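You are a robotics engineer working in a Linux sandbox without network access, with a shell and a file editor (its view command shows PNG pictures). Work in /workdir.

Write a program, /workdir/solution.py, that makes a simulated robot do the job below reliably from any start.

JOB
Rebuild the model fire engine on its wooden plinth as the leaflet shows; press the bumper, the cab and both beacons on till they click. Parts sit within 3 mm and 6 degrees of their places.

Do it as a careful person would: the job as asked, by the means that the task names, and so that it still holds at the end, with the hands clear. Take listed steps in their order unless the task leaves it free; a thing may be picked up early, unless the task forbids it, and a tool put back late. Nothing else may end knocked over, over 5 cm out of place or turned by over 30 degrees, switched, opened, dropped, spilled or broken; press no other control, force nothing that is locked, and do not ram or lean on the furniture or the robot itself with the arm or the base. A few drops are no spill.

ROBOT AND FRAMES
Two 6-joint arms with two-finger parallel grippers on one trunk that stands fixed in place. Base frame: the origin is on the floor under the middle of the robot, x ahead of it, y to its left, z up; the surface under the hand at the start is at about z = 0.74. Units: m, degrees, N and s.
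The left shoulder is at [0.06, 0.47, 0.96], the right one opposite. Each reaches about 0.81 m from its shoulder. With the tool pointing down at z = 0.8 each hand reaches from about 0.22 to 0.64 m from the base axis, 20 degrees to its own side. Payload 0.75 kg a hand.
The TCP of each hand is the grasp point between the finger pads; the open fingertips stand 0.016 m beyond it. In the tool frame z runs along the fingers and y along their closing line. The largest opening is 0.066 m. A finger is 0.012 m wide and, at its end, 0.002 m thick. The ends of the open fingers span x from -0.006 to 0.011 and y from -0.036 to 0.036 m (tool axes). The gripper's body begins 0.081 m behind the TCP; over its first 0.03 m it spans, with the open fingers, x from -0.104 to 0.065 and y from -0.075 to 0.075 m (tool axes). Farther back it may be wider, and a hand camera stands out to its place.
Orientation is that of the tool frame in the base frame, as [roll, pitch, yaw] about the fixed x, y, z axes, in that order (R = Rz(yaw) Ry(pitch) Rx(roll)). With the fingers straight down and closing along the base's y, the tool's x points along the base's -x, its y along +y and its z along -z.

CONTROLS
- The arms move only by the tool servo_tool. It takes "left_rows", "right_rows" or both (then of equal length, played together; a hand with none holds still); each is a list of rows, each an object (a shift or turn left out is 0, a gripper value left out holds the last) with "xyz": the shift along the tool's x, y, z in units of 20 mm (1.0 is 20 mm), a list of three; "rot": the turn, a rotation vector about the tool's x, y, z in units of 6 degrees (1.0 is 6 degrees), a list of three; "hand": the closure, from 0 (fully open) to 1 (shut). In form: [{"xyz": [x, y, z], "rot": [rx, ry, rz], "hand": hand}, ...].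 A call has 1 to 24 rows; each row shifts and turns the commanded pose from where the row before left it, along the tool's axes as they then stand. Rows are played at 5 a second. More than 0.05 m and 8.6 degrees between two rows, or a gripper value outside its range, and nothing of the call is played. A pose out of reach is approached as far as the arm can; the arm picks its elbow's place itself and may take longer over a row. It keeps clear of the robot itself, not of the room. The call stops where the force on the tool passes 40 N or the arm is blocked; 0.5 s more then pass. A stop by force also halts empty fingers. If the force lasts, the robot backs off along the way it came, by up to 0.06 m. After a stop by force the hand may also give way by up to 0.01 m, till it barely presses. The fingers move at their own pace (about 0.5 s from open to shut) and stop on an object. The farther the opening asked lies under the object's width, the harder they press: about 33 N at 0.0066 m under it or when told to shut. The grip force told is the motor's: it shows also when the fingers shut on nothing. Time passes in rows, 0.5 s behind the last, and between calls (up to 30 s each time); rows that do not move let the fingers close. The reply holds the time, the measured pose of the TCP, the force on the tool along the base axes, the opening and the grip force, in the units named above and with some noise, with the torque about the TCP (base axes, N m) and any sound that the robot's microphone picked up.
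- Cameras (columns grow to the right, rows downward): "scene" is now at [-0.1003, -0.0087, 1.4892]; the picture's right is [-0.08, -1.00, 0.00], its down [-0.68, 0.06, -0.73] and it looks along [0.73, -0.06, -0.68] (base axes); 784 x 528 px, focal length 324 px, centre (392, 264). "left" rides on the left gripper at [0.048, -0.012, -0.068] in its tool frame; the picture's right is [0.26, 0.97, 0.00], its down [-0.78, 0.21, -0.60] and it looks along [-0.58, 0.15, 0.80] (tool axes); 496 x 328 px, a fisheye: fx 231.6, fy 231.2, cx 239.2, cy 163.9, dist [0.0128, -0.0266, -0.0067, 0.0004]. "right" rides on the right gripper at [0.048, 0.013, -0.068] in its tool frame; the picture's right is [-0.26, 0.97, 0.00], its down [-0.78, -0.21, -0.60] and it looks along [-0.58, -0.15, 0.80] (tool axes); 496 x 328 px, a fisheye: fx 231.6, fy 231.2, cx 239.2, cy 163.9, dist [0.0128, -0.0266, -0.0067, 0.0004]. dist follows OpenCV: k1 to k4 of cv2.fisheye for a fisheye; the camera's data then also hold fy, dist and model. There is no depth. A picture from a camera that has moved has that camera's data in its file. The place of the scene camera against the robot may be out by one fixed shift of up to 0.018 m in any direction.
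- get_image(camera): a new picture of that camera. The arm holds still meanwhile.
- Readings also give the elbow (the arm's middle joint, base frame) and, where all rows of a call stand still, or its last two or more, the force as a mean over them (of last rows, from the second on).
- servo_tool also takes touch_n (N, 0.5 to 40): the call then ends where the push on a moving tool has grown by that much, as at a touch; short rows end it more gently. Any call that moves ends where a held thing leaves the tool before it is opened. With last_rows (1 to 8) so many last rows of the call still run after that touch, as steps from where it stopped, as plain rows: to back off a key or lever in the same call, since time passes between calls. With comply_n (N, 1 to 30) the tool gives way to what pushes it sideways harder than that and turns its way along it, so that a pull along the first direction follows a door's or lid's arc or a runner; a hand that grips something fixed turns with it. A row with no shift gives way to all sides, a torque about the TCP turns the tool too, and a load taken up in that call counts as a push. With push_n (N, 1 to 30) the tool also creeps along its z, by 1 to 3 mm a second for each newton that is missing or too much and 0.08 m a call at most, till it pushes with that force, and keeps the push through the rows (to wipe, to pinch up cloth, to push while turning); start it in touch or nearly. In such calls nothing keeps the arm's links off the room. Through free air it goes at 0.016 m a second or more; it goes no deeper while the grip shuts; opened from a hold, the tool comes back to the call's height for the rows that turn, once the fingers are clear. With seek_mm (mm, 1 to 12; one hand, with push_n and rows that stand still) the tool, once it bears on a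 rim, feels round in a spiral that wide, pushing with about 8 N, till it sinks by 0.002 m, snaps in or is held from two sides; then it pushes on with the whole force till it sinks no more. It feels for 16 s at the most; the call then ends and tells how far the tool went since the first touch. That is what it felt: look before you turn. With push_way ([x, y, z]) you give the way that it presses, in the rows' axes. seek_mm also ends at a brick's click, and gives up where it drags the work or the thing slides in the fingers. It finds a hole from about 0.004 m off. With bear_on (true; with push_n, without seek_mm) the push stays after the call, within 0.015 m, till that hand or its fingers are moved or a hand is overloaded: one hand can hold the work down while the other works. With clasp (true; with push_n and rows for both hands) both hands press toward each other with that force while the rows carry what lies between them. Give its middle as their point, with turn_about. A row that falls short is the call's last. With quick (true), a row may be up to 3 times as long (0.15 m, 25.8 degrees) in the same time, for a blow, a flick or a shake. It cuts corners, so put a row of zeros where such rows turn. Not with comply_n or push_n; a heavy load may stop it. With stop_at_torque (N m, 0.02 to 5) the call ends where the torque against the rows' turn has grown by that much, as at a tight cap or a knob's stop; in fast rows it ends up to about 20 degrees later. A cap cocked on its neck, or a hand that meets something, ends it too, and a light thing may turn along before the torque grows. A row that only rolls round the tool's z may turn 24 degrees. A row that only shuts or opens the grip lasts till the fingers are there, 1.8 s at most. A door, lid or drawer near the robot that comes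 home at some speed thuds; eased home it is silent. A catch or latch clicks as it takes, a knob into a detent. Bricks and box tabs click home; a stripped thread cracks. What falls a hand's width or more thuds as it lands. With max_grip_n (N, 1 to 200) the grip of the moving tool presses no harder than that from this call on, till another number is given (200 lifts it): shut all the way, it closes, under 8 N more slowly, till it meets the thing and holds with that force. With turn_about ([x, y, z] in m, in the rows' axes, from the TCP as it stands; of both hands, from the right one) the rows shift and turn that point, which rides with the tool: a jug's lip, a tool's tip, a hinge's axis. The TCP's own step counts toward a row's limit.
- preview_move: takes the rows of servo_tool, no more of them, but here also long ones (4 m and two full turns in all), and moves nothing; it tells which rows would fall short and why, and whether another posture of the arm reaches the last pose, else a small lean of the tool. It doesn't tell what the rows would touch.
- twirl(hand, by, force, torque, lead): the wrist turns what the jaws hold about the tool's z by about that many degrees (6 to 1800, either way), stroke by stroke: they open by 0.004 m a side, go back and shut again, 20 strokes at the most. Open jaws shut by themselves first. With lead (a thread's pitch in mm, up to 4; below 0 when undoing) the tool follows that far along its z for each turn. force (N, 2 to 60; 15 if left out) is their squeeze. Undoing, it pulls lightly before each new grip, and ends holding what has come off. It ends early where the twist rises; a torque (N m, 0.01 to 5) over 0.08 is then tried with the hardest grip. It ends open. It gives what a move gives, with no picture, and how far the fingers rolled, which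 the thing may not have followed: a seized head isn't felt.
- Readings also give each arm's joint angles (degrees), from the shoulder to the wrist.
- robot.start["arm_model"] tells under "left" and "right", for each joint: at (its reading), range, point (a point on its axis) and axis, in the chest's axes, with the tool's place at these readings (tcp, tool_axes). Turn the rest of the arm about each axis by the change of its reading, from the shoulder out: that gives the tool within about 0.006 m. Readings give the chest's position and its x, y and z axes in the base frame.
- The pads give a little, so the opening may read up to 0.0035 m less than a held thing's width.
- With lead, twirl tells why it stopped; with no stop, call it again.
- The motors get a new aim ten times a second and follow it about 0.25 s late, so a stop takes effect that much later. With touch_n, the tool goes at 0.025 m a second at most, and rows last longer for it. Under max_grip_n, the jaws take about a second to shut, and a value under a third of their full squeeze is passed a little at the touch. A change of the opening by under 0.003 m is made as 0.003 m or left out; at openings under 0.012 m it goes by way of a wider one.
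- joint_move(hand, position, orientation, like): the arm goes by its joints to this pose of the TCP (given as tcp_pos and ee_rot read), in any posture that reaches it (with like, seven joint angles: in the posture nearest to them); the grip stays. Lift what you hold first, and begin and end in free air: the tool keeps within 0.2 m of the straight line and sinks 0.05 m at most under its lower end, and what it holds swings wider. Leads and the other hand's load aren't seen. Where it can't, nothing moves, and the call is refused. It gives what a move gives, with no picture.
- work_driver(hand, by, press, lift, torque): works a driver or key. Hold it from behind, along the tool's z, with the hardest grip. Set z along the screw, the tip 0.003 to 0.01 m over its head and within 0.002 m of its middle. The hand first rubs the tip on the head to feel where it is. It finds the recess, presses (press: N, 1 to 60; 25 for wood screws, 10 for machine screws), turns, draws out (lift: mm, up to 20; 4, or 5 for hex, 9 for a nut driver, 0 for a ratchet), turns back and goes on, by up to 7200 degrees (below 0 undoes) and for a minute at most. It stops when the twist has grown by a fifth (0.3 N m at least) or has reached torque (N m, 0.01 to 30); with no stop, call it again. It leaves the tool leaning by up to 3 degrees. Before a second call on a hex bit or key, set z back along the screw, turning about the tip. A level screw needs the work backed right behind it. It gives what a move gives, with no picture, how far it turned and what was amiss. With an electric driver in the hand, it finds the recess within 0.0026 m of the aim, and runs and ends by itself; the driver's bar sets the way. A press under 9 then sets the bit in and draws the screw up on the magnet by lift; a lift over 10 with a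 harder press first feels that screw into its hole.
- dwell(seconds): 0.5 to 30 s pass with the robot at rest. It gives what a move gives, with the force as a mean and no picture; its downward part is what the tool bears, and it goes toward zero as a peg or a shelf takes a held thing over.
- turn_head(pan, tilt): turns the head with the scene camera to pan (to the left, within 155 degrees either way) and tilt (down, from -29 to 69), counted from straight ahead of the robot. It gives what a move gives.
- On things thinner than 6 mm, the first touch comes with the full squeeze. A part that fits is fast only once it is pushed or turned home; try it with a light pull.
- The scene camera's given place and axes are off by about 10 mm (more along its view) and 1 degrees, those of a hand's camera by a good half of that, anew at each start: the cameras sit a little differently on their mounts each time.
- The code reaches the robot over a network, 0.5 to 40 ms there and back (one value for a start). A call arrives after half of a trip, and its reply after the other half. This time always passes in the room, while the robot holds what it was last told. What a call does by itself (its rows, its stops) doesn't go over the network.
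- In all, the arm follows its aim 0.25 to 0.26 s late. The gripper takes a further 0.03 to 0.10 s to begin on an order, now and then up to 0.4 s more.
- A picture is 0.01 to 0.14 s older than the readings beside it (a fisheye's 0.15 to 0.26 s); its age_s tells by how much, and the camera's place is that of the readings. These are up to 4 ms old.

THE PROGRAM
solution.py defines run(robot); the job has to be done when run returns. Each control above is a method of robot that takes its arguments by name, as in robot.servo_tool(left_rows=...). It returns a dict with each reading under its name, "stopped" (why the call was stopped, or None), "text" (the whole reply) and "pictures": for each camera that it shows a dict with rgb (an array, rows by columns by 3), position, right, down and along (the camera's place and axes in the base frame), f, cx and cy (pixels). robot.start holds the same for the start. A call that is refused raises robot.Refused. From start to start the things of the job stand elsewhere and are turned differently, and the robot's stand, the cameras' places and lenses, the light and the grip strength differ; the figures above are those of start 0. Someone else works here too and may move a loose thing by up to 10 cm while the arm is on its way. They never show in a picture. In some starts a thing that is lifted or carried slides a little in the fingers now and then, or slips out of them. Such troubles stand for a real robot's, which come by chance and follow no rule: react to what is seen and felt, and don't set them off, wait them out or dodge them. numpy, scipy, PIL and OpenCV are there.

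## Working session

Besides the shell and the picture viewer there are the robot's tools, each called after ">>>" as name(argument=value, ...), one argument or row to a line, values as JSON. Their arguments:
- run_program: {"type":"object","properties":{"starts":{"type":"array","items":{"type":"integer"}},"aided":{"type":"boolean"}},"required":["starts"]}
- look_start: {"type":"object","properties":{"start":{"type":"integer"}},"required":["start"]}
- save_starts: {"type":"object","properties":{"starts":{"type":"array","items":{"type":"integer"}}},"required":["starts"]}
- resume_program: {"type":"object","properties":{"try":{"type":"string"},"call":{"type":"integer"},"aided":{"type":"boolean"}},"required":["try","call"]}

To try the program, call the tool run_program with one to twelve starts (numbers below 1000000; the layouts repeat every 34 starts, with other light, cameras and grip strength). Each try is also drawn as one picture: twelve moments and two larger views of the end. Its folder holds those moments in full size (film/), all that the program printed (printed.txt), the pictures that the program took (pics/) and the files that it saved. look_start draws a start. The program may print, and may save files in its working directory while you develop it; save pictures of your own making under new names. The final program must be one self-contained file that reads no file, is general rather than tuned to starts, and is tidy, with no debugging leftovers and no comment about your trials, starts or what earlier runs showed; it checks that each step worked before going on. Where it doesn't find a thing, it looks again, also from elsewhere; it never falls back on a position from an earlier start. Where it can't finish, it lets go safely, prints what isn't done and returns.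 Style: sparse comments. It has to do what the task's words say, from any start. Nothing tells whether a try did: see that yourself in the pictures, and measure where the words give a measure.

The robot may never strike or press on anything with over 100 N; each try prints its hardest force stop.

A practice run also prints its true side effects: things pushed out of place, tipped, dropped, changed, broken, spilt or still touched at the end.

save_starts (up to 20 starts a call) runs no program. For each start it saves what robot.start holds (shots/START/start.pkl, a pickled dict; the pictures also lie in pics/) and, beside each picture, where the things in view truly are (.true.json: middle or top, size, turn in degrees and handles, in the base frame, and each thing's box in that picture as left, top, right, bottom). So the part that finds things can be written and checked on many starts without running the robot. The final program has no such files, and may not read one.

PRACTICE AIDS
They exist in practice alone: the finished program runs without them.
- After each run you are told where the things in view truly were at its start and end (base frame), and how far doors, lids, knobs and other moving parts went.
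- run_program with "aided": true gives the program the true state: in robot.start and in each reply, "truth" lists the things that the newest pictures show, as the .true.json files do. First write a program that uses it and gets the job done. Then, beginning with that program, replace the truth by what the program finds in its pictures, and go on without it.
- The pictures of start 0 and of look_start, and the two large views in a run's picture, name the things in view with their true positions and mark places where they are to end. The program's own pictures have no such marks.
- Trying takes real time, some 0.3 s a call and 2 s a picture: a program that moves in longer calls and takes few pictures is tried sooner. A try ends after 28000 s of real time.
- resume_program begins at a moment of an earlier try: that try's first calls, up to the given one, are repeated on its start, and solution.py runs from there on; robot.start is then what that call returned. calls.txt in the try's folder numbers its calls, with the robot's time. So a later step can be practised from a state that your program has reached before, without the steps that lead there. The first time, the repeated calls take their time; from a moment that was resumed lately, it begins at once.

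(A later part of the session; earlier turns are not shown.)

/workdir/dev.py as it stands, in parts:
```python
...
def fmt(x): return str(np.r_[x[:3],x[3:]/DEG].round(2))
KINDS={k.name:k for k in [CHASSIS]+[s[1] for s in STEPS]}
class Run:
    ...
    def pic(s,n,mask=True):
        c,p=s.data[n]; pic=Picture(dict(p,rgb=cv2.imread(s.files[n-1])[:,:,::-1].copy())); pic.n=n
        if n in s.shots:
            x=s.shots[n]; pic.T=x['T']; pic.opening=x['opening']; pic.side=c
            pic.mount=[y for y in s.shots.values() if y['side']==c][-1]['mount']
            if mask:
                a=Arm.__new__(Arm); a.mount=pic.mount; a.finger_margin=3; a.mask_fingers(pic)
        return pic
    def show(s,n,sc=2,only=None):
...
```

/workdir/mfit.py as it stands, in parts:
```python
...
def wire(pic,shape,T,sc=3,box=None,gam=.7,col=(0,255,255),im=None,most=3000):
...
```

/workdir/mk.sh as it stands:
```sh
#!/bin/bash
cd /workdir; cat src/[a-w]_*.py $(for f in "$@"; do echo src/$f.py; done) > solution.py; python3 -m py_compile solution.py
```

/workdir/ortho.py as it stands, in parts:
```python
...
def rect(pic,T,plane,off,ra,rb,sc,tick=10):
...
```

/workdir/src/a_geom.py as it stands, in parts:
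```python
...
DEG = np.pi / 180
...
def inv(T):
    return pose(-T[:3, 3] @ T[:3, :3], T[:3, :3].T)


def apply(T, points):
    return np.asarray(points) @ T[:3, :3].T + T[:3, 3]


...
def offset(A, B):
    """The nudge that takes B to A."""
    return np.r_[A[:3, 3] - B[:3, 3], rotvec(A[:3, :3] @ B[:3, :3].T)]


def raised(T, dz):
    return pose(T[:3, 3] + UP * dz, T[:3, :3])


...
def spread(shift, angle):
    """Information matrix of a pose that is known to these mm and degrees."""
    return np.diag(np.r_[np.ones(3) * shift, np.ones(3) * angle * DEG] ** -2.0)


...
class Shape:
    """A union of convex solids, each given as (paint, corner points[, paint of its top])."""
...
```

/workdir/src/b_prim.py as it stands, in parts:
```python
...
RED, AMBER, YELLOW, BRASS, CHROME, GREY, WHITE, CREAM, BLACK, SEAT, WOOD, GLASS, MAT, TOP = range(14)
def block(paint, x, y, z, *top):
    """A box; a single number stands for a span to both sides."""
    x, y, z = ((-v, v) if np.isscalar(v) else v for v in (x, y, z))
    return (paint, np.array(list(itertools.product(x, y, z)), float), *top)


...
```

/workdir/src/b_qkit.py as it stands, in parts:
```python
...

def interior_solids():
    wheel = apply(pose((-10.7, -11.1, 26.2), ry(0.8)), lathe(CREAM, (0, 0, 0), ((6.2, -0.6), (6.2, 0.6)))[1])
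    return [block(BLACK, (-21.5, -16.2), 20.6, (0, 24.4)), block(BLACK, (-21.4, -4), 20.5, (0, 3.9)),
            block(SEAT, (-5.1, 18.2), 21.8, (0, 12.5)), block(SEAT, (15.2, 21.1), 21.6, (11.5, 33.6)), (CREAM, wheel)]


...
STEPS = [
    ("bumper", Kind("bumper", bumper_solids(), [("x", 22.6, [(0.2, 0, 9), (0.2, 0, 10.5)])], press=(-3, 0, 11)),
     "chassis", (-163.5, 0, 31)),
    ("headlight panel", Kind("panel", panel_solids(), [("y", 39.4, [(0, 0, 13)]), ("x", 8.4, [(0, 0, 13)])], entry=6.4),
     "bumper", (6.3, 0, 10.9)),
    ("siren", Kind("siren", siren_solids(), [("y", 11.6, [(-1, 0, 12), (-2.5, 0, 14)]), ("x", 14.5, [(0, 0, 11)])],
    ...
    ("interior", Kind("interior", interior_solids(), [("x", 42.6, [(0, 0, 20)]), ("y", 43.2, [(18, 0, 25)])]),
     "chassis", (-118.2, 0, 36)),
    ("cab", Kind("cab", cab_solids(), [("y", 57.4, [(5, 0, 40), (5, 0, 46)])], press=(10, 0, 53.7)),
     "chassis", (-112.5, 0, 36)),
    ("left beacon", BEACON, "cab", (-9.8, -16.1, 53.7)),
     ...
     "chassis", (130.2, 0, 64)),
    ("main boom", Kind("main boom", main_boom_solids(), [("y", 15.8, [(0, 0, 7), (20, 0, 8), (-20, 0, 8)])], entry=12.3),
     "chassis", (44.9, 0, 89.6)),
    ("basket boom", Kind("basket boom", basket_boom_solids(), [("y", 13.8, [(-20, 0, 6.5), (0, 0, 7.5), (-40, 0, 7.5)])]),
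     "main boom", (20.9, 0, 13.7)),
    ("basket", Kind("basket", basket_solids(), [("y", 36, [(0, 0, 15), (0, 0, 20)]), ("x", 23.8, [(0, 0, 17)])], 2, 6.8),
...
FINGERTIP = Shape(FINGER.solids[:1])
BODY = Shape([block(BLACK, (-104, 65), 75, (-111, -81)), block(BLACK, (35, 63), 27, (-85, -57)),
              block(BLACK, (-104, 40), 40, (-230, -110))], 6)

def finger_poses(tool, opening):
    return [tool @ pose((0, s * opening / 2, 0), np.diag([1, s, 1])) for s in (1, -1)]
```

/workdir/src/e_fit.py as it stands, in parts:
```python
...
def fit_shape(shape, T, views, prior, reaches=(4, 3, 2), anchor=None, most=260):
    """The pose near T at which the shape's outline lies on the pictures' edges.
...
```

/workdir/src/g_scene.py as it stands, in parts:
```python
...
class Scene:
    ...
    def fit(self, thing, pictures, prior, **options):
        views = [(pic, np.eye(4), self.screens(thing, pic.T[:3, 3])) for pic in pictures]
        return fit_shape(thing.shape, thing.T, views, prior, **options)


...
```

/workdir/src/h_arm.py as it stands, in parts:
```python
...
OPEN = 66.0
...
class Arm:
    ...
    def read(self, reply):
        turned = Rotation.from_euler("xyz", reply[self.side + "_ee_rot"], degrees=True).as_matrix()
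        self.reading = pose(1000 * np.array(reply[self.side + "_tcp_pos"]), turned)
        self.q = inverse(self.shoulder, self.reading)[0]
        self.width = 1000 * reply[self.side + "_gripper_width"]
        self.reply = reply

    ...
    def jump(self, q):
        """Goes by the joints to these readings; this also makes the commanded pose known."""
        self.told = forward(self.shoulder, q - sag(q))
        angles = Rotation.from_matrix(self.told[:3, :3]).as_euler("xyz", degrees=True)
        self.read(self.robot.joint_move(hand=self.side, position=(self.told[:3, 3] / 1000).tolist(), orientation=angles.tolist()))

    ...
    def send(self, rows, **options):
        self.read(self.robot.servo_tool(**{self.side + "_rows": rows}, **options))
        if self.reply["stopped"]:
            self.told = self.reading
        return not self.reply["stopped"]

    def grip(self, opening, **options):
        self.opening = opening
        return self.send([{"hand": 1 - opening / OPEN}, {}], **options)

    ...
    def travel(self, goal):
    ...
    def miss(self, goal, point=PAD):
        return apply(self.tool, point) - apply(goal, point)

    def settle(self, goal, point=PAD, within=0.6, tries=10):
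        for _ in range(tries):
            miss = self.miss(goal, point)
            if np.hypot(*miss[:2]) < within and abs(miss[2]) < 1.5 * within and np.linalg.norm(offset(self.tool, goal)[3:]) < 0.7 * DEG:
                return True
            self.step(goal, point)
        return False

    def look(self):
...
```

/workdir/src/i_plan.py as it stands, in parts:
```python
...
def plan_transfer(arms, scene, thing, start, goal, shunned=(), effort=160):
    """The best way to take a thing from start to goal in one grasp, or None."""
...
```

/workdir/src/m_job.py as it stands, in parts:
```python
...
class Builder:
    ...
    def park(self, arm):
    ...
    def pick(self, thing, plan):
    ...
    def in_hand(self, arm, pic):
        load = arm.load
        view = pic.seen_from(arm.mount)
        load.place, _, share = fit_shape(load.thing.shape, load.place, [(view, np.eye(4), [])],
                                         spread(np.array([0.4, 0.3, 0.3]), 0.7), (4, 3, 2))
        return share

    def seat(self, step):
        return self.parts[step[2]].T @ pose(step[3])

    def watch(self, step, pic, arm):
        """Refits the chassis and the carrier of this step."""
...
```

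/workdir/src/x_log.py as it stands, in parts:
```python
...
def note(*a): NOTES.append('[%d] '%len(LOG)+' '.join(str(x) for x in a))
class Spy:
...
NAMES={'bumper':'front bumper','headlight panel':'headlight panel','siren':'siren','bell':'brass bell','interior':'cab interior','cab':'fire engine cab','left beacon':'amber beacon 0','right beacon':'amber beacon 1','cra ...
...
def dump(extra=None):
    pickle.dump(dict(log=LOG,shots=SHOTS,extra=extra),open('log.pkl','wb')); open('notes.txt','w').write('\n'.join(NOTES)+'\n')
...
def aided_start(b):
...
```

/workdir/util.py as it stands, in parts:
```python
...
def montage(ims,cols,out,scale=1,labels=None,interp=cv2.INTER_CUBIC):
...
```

View /workdir/v/a.png

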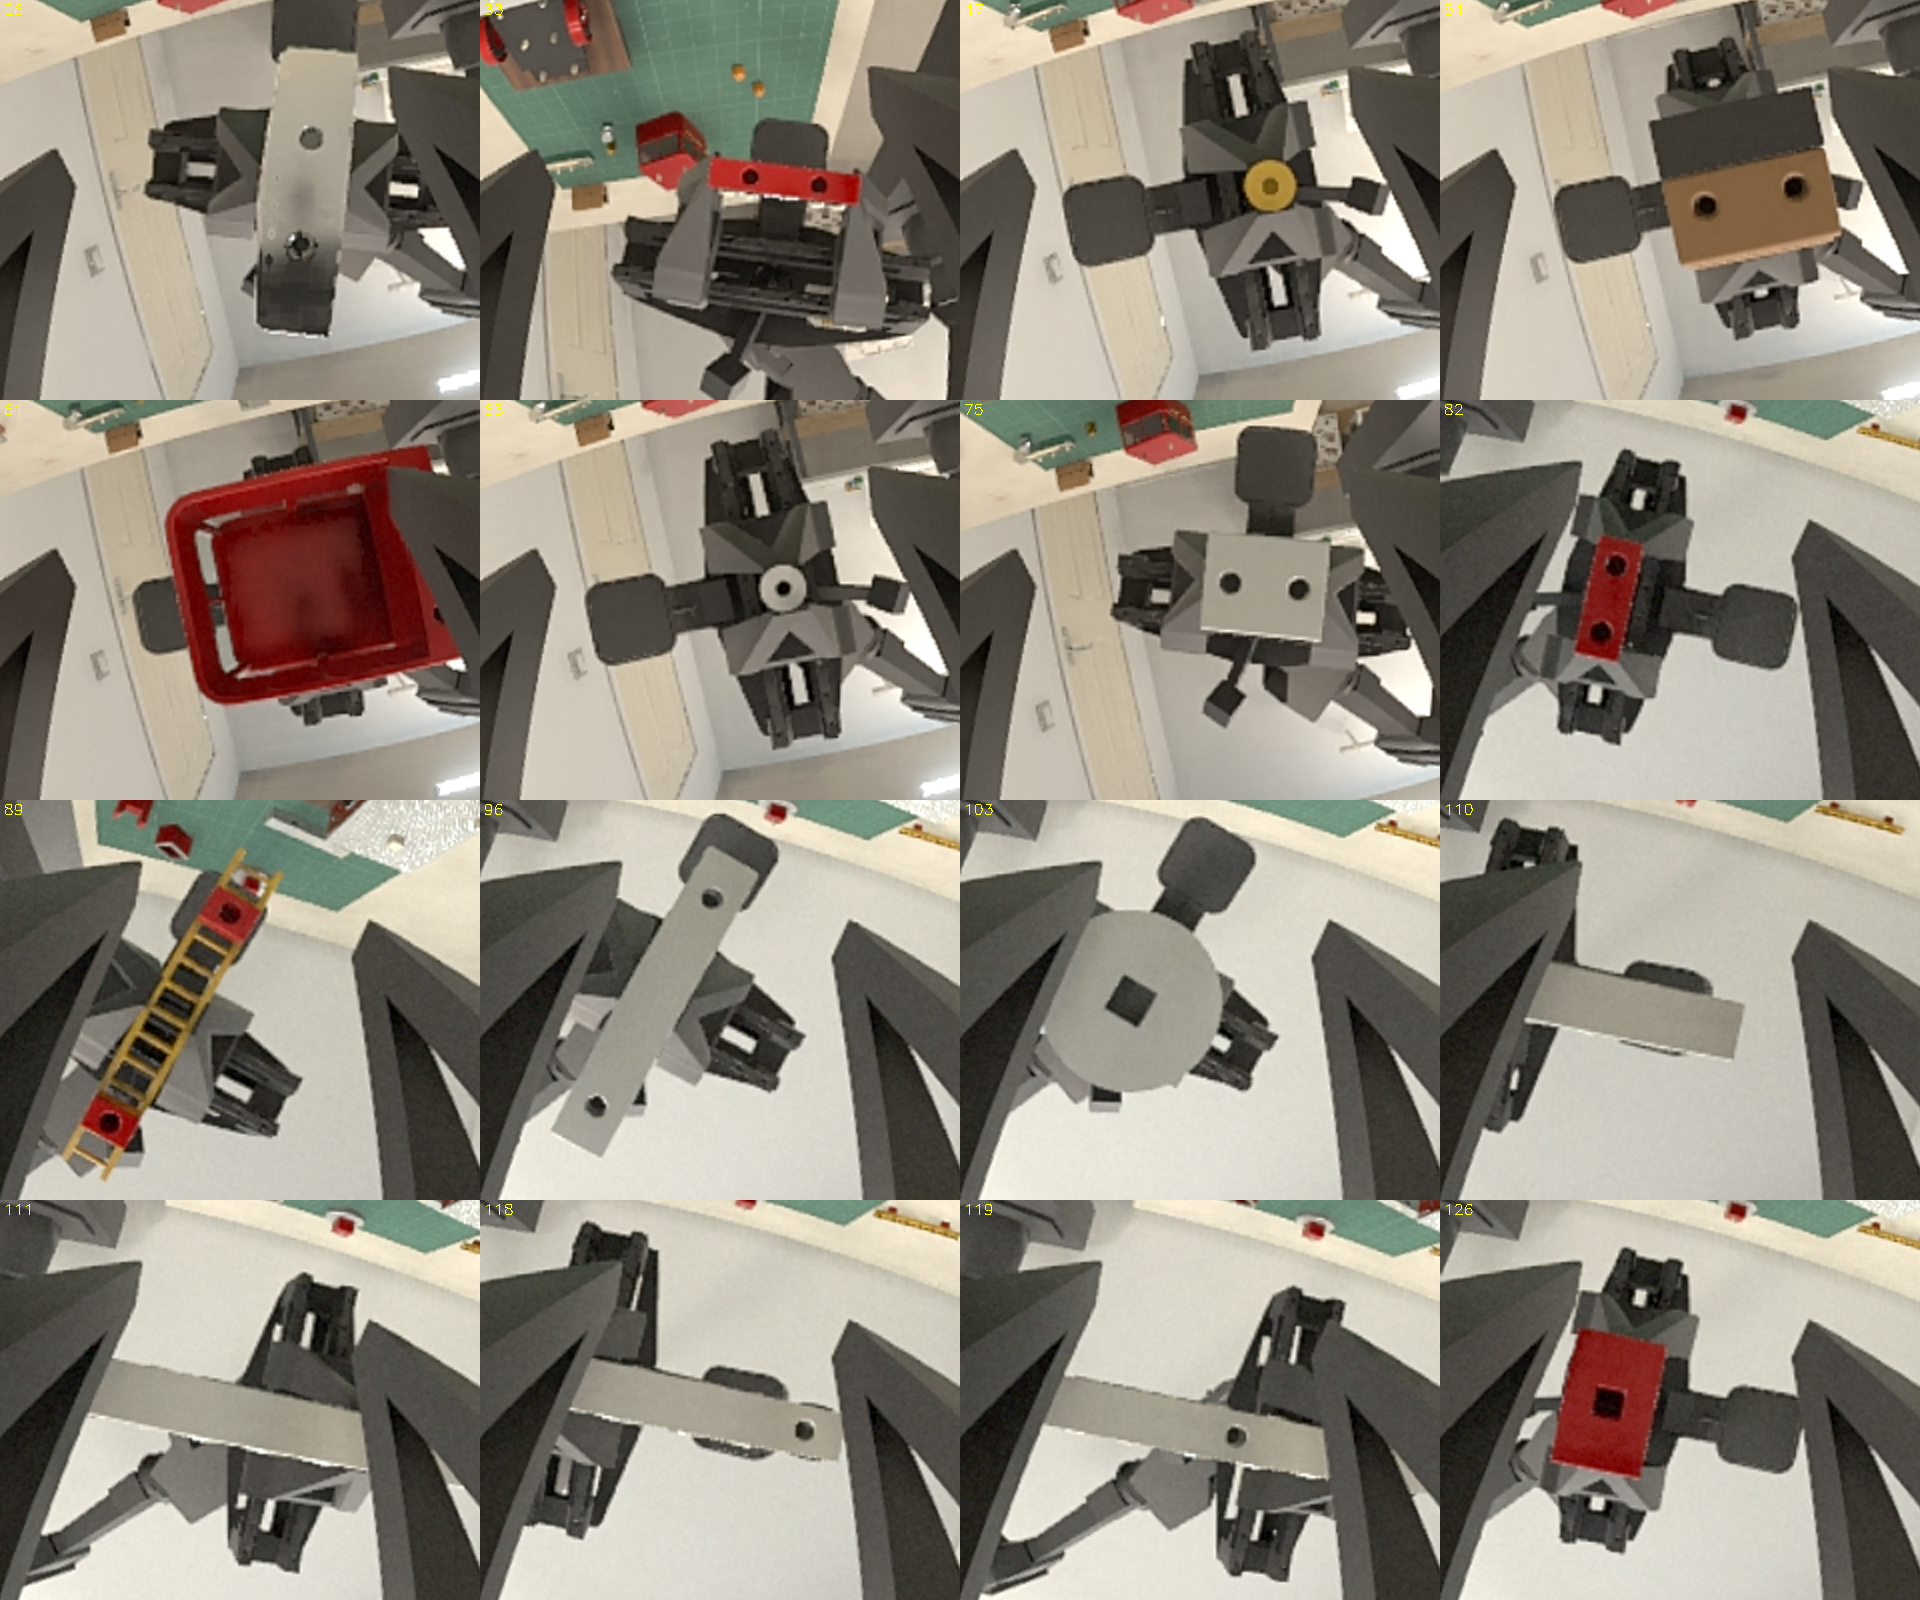

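```bash
cd /workdir; cat > t2.py <<'E'
from dev import *
from ortho import rect
ims=[]
import re
for run in ('012_start8','012_start18'):
    r=Run(run)
    for m in re.finditer(r'UNDER (.*) (\d+)',open(r.d+'/notes.txt').read()):
        n=int(m[2]); prev=[x for x in r.shots.values() if x['n']<n and x['load']][-1]; k=KINDS[prev['load'][0]]
        T=prev['T']@inv(prev['mount'])@prev['load'][1]; pic=r.pic(n)
        if k.name in ('siren',) and run=='012_start8': continue
        if run=='012_start18' and k.name not in ('siren','cab','main boom','bumper','basket boom','interior'): continue
        T1,_,sh=fit_shape(k.shape,T,[(pic,np.eye(4),[])],spread(3,2),(12,8,5,3,2)); 
        dx=0
        if 'boom' in k.name: dx=apply(inv(T1),pic.T[:3,3])[0]; dx=np.round(dx/10)*10
        if k.name=='cab': dx=10
        if k.name in('ladder','locker'): dx=20
        sc=6 if k.shape.radius>24 else 12; h=180/sc
        im=rect(pic,T1,'z',0,(dx-h,dx+h),(-h*.85,h*.85),sc,tick=5)
        # dark blobs
        cv2.putText(im,'%s %.2f'%(k.name,sh),(30,300),0,.5,(255,255,0)); ims.append(im); print(k.name,n,fmt(offset(T1,T)),dx)
montage(ims,5,'v/a.png')
E
python3 t2.py
```

```text
bumper 26 [-0.34  0.03  2.14  0.19  0.3  -0.02] 0
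panel 33 [-0.15 -0.12  1.15 -0.07 -0.11  0.05] 0
bell 47 [-1.08 -0.38 -0.49 -0.    0.    0.01] 0
interior 54 [-0.52 -1.5  -0.33 -0.31  0.3   0.01] 0
cab 61 [-0.65  3.5   0.34  0.08 -0.07 -0.07] 10
beacon 68 [ 1.04 -0.5  -1.32 -0.    0.   -0.  ] 0
cover 75 [ 0.3  -0.62 -0.02  0.04 -0.13 -0.02] 0
cradle 82 [ 0.94  1.76 -0.92 -0.02 -0.06  0.02] 0
ladder 89 [-0.41  0.85  2.36 -0.57  0.15  0.04] 20
locker 96 [ 0.29  0.5   0.76  0.02 -0.08  0.07] 20
turret 103 [ 0.14  2.67 -0.87 -0.02 -0.01 -0.  ] 0
main boom 110 [ 0.04 -0.5   0.29  0.    0.03 -0.25] -60.0
main boom 111 [ 0.01 -0.68  1.04  0.01  0.17  0.04] 60.0
basket boom 118 [ 0.23  0.16  0.25 -0.01 -0.17  0.12] -60.0
basket boom 119 [ 0.01  1.2   1.31 -0.07 -0.15 -0.42] 60.0
basket 126 [ 0.18  0.51 -0.77  0.02  0.05  0.03] 0
bumper 26 [-1.35 -1.89  5.15  0.35 -0.58 -0.23] 0
siren 40 [ 1.5  -0.24 -0.09 -0.05 -0.07 -0.18] 0
interior 54 [ 0.13 -0.78 -0.48 -0.18  0.22 -0.53] 0
cab 61 [ 0.14 -1.56 -1.48  0.03 -0.28 -0.31] 10
main boom 110 [ 0.47 -0.44  0.65 -0.   -0.3  -0.12] -60.0
main boom 111 [ 0.01 -0.89  0.65  0.05 -0.17  0.19] 60.0
basket boom 118 [-0.03  0.15  1.37 -0.02 -0.19  0.08] -60.0
basket boom 119 [-1.19  0.64  1.27 -0.02  0.04 -0.43] 60.0
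```

View /workdir/v/a.png

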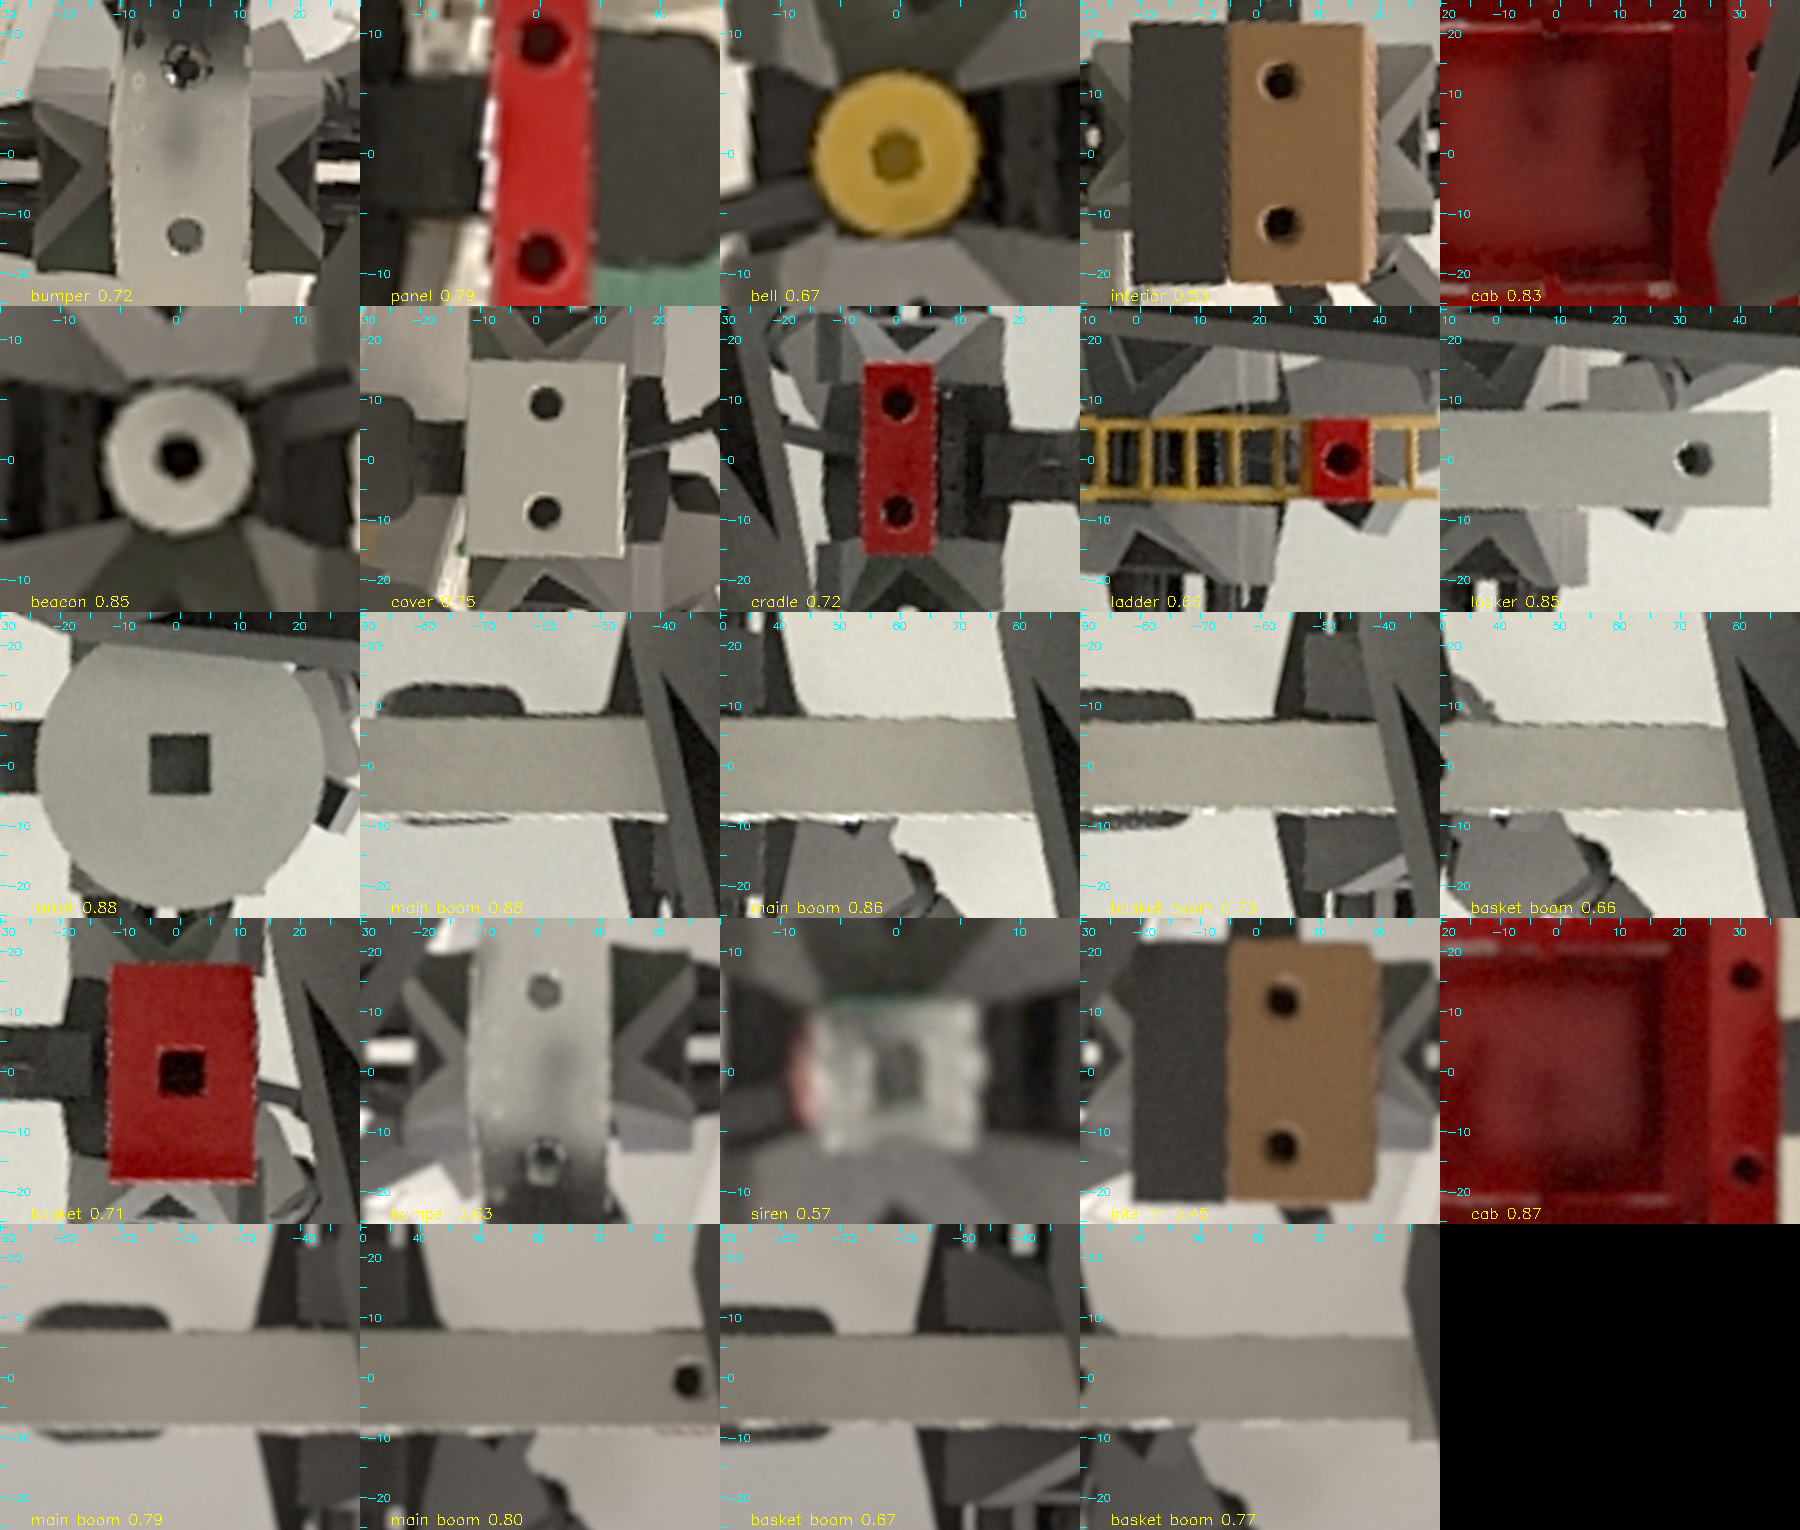

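```bash
cd /workdir; python3 - <<'E'
s=open('src/b_qkit.py').read()
a=s.index('BODY = Shape('); b=s.index('def finger_poses')
s=s[:a]+'''BODY = Shape([block(BLACK, 34, 75, (-113, -81)), block(BLACK, (-104, -30), 24, (-175, -81)),
              block(BLACK, (30, 66), 26, (-100, -60)), block(BLACK, 40, 40, (-240, -110))], 4)


'''+s[b:]
open('src/b_qkit.py','w').write(s)
E
cat > t2.py <<'E'
from dev import *
from ortho import rect
from mfit import wire
ims=[]; big=[]
for run,n,at in (('012_start8',118,-100),('012_start8',119,25),('012_start18',118,-100),('012_start18',119,25),('012_start18',111,85),('012_start8',89,-40),('012_start8',89,40),('012_start8',26,0),('012_start8',54,0),('012_start18',61,30)):
    r=Run(run); prev=[x for x in r.shots.values() if x['n']<n and x['load']][-1]; k=KINDS[prev['load'][0]]
    T=prev['T']@inv(prev['mount'])@prev['load'][1]; pic=r.pic(n)
    T1,_,sh=fit_shape(k.shape,T,[(pic,np.eye(4),[])],spread(1,.5),(8,5,3,2))
    ims.append(rect(pic,T1,'z',0,(at-18,at+18),(-18,18),10,tick=2 if 0 else 5))
r=Run('012_start8')
for n in (33,68,82):
    prev=[x for x in r.shots.values() if x['n']<n and x['load']][-1]; pic=r.pic(n)
    big.append(wire(pic,Shape(BODY.solids),prev['T']@inv(prev['mount']),2)[60:600,200:800])
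montage(ims,5,'v/b.png'); montage(big,3,'v/c.png'); cv2.imwrite('v/a.png',np.vstack([cv2.imread('v/b.png'),cv2.imread('v/c.png')]))
E
python3 t2.py
```

```text
(no output)
```

View /workdir/v/a.png

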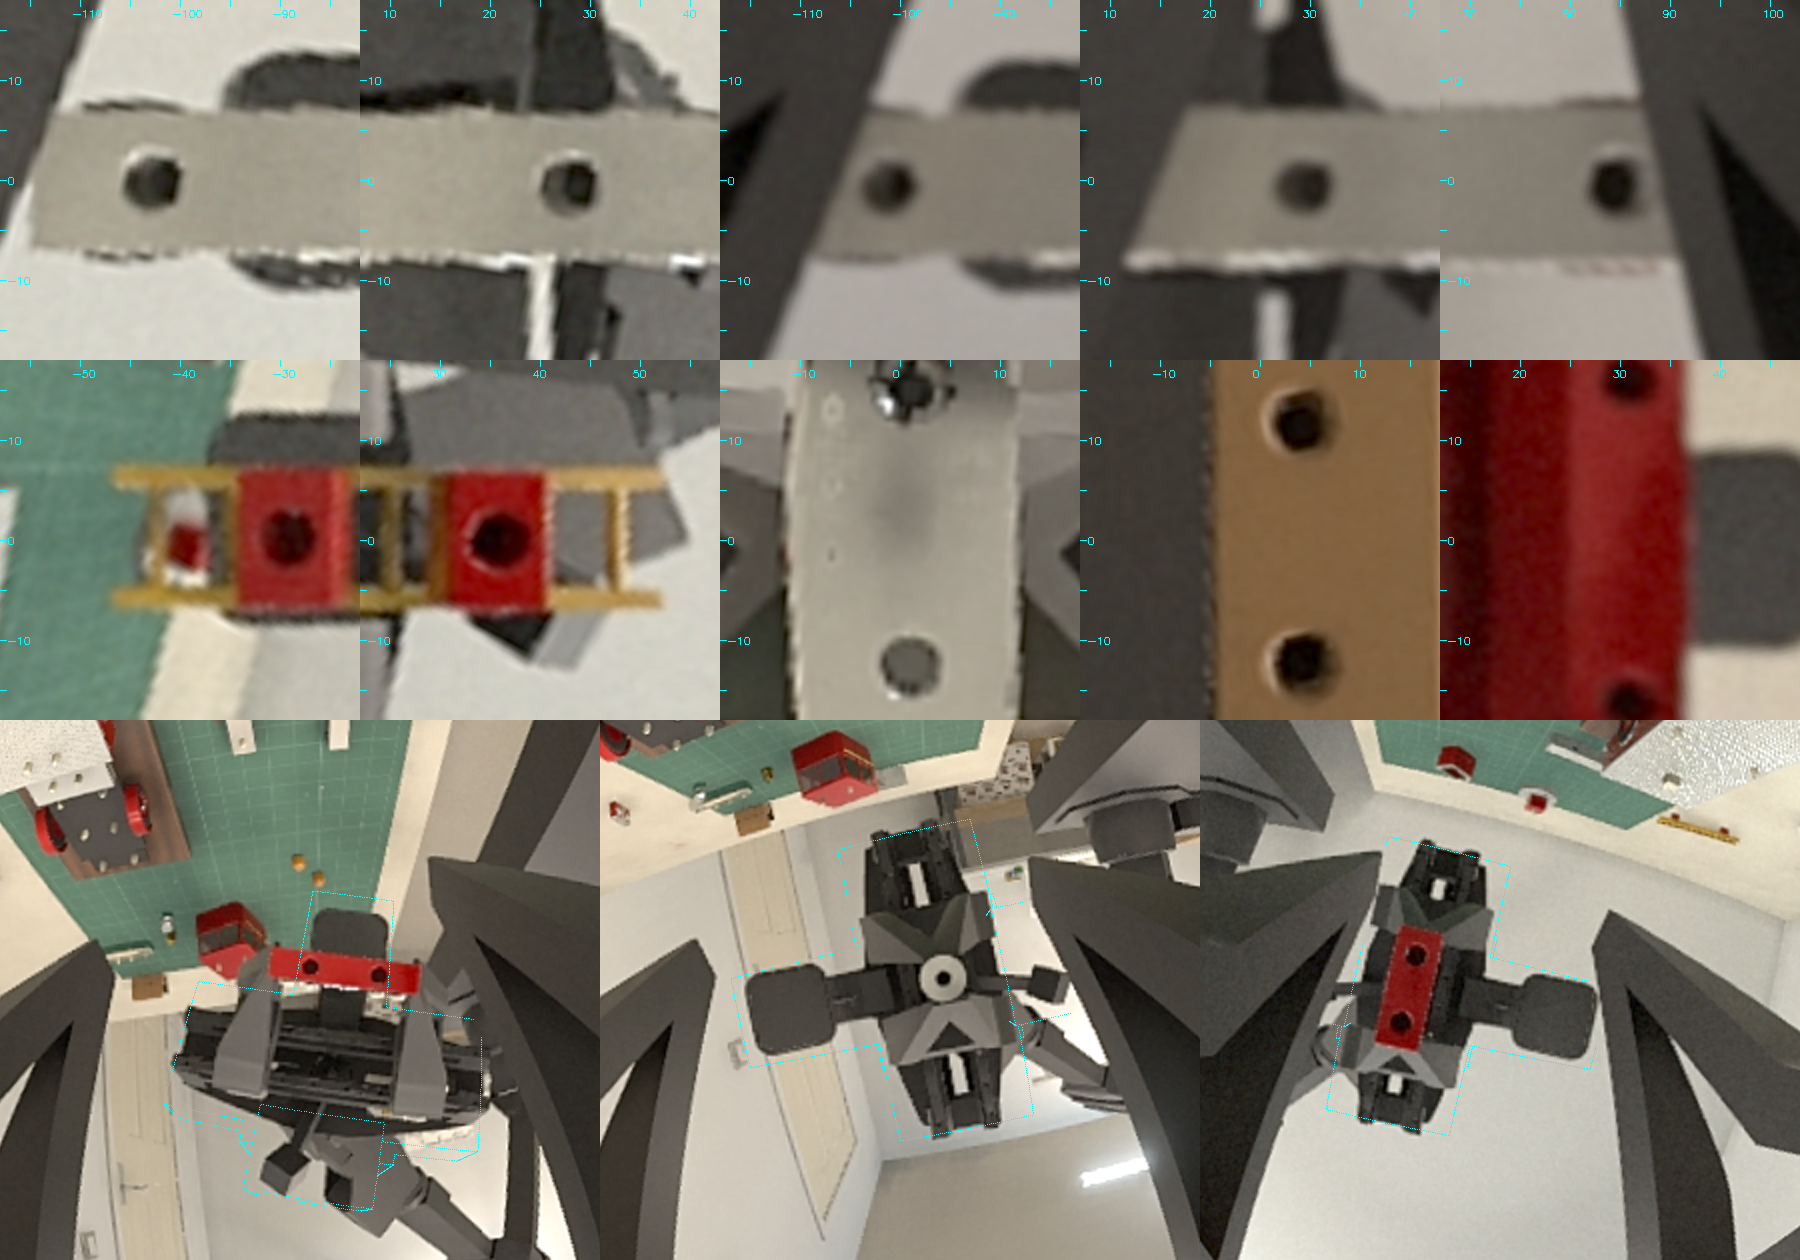

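```bash
cd /workdir
sed -i 's/"chassis", (-163.5, 0, 31))/"chassis", (-164.4, 0, 31))/; s/"chassis", (-118.2, 0, 36))/"chassis", (-121.7, 0, 36))/; s/"chassis", (-112.5, 0, 36))/"chassis", (-113, 0, 36))/; s/"main boom", (20.9, 0, 13.7))/"main boom", (16.7, 0, 13.7))/; s/"chassis", (44.9, 0, 89.6))/"chassis", (45.1, 0, 89.6))/' src/b_qkit.py
cat > src/y2.py <<'E'


def state(arm,goal,point):
    return '%s rot %s F %s w %.1f'%(arm.miss(goal,point),offset(arm.tool,goal)[3:]/DEG,arm.reply[arm.side+'_force'],arm.width)
def place(b,step,p):
    arm=p.arm; t=arm.load.thing; k=t.kind
    def goal(): return b.seat(step)@p.goal_spin@inv(arm.load.place)
    def peek():
        pic=arm.look(); S=b.seat(step); b.watch(step,pic,arm); note('   watch',pic.n,fmt(offset(b.seat(step),S))); b.in_hand(arm,pic)
    arm.travel(raised(goal(),k.entry+(40 if k.name=='cab' else 22))); peek()
    point=arm.load.place[:3,3]
    if k.name=='cab':
        for dz in (40,32,24,18): arm.settle(raised(goal(),dz),point,within=1)
    arm.step(raised(goal(),k.entry+7),point); arm.settle(raised(goal(),k.entry+4),point,within=.8); peek()
    arm.settle(raised(goal(),k.entry+2),point,within=.5)
    for dz in np.arange(k.entry+.5,-3,-1.5):
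        arm.step(raised(goal(),dz),point,learn=dz>1 and arm.miss(goal(),point)[2]<dz+3); note('   down %.1f'%dz,state(arm,goal(),point))
    way=(-arm.reading[2,:3]).tolist(); odd=False
    if arm.miss(goal(),point)[2]>1.5:
        peek(); odd=True
        arm.send([{}]*3,push_n=10,seek_mm=4,push_way=way); note('   SEEK',state(arm,goal(),point))
    if k.press:
        for f in (10,18,28):
            odd=True; arm.send([{}]*12,push_n=f,push_way=way); note('   PRESS',f,state(arm,goal(),point))
            if 'click' in arm.reply['text']: break
    peek(); note('   end',state(arm,goal(),point))
    if odd: arm.send([{'xyz':(-np.array(way)*3/20).tolist()}]); note('   eased',state(arm,goal(),point))
    arm.grip(min(p.width+5,OPEN)); arm.load=None; t.T=b.seat(step)@p.goal_spin; b.done.append(step[0]); note('   open',state(arm,t.T@p.grasp,point))
    arm.send([{'xyz':(-np.array(way)*8/20).tolist()}]*5); arm.grip(OPEN)
    if odd: note('   before jump',fmt(offset(arm.reading,arm.told))); arm.jump(arm.q)
    pic=arm.look(); T,_,sh=b.scene.fit(t,[pic],spread(np.array([.5,.5,3]),3),reaches=(8,5,3,2)); note('   RESULT',step[0],pic.n,fmt(offset(T,t.T)),'%.2f'%sh,b.robot.truth.get(NAMES[step[0]]))
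def run(robot):
    b=Builder(Spy(robot))
    try:
        aided_start(b); L,R=b.arms; last=None
        for step in STEPS:
            n=step[0]
            if n not in b.parts or step[2] not in b.done+['chassis']: continue
            t=b.parts[n]; p=plan_transfer(b.arms,b.scene,t,t.T,b.seat(step)); note(n,p and (p.arm.side,round(p.cost,1),p.width,p.opening,p.grasp[:3,2]))
            if not p: continue
            if last and last is not p.arm: b.park(last)
            last=p.arm; b.pick(t,p)
            if p.arm.width<3: p.arm.load=None; p.arm.grip(OPEN); continue
            place(b,step,p)
        b.park(last)
    except Exception: note(traceback.format_exc()); print(traceback.format_exc())
    finally: dump()
E
./mk.sh x_log y2 && python3 fake.py 18; grep -v "^\[[0-9]*\]    " /tmp/fk/notes.txt | tail -18
```

```text
[46] main boom 2 -2.52 1.47 0.00 -0.00 -0.00 -0.05 0.21
[46] basket boom 3 -1.34 0.40 0.00 -0.00 0.00 0.91 0.20
[46] basket 3 -1.07 1.70 0.00 0.00 -0.00 -0.08 0.14
[46] bumper ('left', np.float64(0.9), np.float64(22.6), np.float64(38.6), array([ 0.  ,  0.13, -0.99]))
[121] headlight panel ('left', np.float64(1.7), np.float64(39.4), np.float64(55.4), array([ 0.38,  0.  , -0.92]))
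[192] siren ('left', np.float64(1.2), np.float64(14.5), 32, array([ 0.  ,  0.13, -0.99]))
[265] bell ('left', np.float64(1.0), np.int64(11), 32, array([-0.26,  0.  , -0.97]))
[327] interior ('left', np.float64(1.9), np.float64(43.2), np.float64(59.2), array([ 0.38,  0.  , -0.92]))
[401] cab ('left', np.float64(1.7), np.float64(57.4), 66.0, array([ 0.26,  0.  , -0.97]))
[516] left beacon ('left', np.float64(0.6), np.float64(11.4), 32, array([-0.26,  0.  , -0.97]))
[582] engine cover None
[582] cradle ('right', np.float64(1.8), np.float64(31.6), np.float64(47.6), array([-0.38,  0.  , -0.92]))
[653] ladder ('right', np.float64(1.2), np.int64(15), 32, array([-0.26,  0.  , -0.97]))
[729] locker ('right', np.float64(0.3), np.float64(15.8), 32, array([-0.13,  0.  , -0.99]))
[804] turret ('right', np.float64(0.0), np.float64(21.2), np.float64(37.2), array([ 0.,  0., -1.]))
[874] main boom ('right', np.float64(0.7), np.float64(15.8), 32, array([-0.26,  0.  , -0.97]))
[951] basket boom ('right', np.float64(0.8), np.float64(13.8), 32, array([-0.26,  0.  , -0.97]))
[1025] basket ('right', np.float64(0.1), np.float64(36.0), np.float64(52.0), array([ 0.,  0., -1.]))
```

>>> run_program(
  starts=[18,12],
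  aided=true,
)

```text
start 18: the program ran to its end; ended at 551 s after 543 calls; force stops 0; side effects: none; picture: runs/013_start18/film.png
truly, at the start (base frame, m): fire engine chassis middle [0.49, -0.066, 0.784], turned -89.0 degrees; headlight panel middle [0.621, 0.234, 0.749], turned 25.0 degrees; brass bell middle [0.527, 0.259, 0.756], turned -149.0 degrees; siren middle [0.549, 0.298, 0.758], turned -23.0 degrees; cab interior middle [0.287, 0.248, 0.765], turned -125.0 degrees; engine cover middle [0.407, 0.217, 0.761], turned -32.0 degrees; tool locker middle [0.549, -0.384, 0.755], turned 104.0 degrees; yellow ladder middle [0.496, -0.385, 0.755], turned 102.0 degrees; boom cradle middle [0.353, -0.438, 0.767], turned -2.0 degrees; boom turret middle [0.357, -0.361, 0.764], turned 132.0 degrees; main boom middle [0.38, -0.072, 0.758], turned -87.0 degrees; basket boom middle [0.311, -0.083, 0.754], turned -88.0 degrees; rescue basket middle [0.483, -0.475, 0.76], turned 131.0 degrees; front bumper middle [0.501, 0.196, 0.756], turned -93.0 degrees; fire engine cab middle [0.38, 0.343, 0.778], turned -33.0 degrees; amber beacon middle [0.347, 0.175, 0.755], turned 139.0 degrees
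truly, at the end (base frame, m): fire engine chassis middle [0.491, -0.066, 0.784], turned -89.0 degrees; headlight panel middle [0.481, 0.173, 0.752], turned 82.0 degrees; brass bell middle [0.527, 0.259, 0.756], turned -149.0 degrees; siren middle [0.389, 0.09, 0.754], turned -63.0 degrees; cab interior middle [0.287, 0.248, 0.765], turned -125.0 degrees; engine cover middle [0.408, 0.217, 0.761], turned -32.0 degrees; tool locker middle [0.534, -0.458, 0.755], turned 101.0 degrees; yellow ladder middle [0.496, -0.385, 0.755], turned 102.0 degrees; boom cradle middle [0.49, -0.04, 0.831], turned -90.0 degrees; boom turret middle [0.358, -0.361, 0.764], turned 132.0 degrees; main boom middle [0.381, -0.072, 0.758], turned -87.0 degrees; basket boom middle [0.311, -0.083, 0.754], turned -88.0 degrees; rescue basket middle [0.483, -0.475, 0.76], turned 131.0 degrees; front bumper middle [0.481, 0.085, 0.792], turned -87.0 degrees; fire engine cab middle [0.38, 0.343, 0.778], turned -33.0 degrees; amber beacon middle [0.347, 0.175, 0.755], turned 139.0 degrees

start 12: the program ran to its end; ended at 757 s after 721 calls; force stops 2, the hardest at 40 N; side effects: none; picture: runs/013_start12/film.png
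truly, at the start (base frame, m): fire engine chassis middle [0.498, -0.038, 0.784], turned -90.0 degrees; headlight panel middle [0.556, 0.343, 0.757], turned 154.0 degrees; brass bell middle [0.521, 0.267, 0.756], turned -155.0 degrees; siren middle [0.591, 0.27, 0.758], turned -54.0 degrees; cab interior middle [0.339, 0.19, 0.765], turned -169.0 degrees; engine cover middle [0.43, 0.201, 0.761], turned 134.0 degrees; tool locker middle [0.494, -0.358, 0.755], turned 136.0 degrees; yellow ladder middle [0.709, -0.344, 0.747], turned -141.0 degrees; boom cradle middle [0.363, -0.171, 0.767], turned 29.0 degrees; boom turret middle [0.296, -0.3, 0.764], turned -44.0 degrees; main boom middle [0.388, -0.043, 0.758], turned -87.0 degrees; basket boom middle [0.318, -0.053, 0.754], turned -89.0 degrees; rescue basket middle [0.355, -0.442, 0.76], turned 152.0 degrees; front bumper middle [0.565, 0.211, 0.756], turned 131.0 degrees; fire engine cab middle [0.481, 0.386, 0.778], turned 88.0 degrees; amber beacon middle [0.335, 0.334, 0.755], turned -23.0 degrees
truly, at the end (base frame, m): fire engine chassis middle [0.494, 0.063, 0.784], turned -101.0 degrees; headlight panel middle [0.517, 0.145, 0.793], turned 161.0 degrees; brass bell middle [0.546, 0.292, 0.754], turned -23.0 degrees; siren middle [0.462, 0.124, 0.772], turned -75.0 degrees; cab interior middle [0.644, 0.081, 0.753], turned -90.0 degrees; engine cover middle [0.43, 0.201, 0.761], turned 134.0 degrees; tool locker middle [0.494, -0.358, 0.755], turned 136.0 degrees; yellow ladder middle [0.709, -0.344, 0.747], turned -141.0 degrees; boom cradle middle [0.498, -0.013, 0.831], turned -92.0 degrees; boom turret middle [0.296, -0.301, 0.764], turned -44.0 degrees; main boom middle [0.388, -0.044, 0.758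], turned -88.0 degrees; basket boom middle [0.318, -0.054, 0.754], turned -89.0 degrees; rescue basket middle [0.355, -0.443, 0.76], turned 152.0 degrees; front bumper middle [0.562, 0.124, 0.78], turned -72.0 degrees; fire engine cab middle [0.473, 0.388, 0.778], turned 94.0 degrees; amber beacon middle [0.474, 0.062, 0.819], turned 98.0 degrees
```

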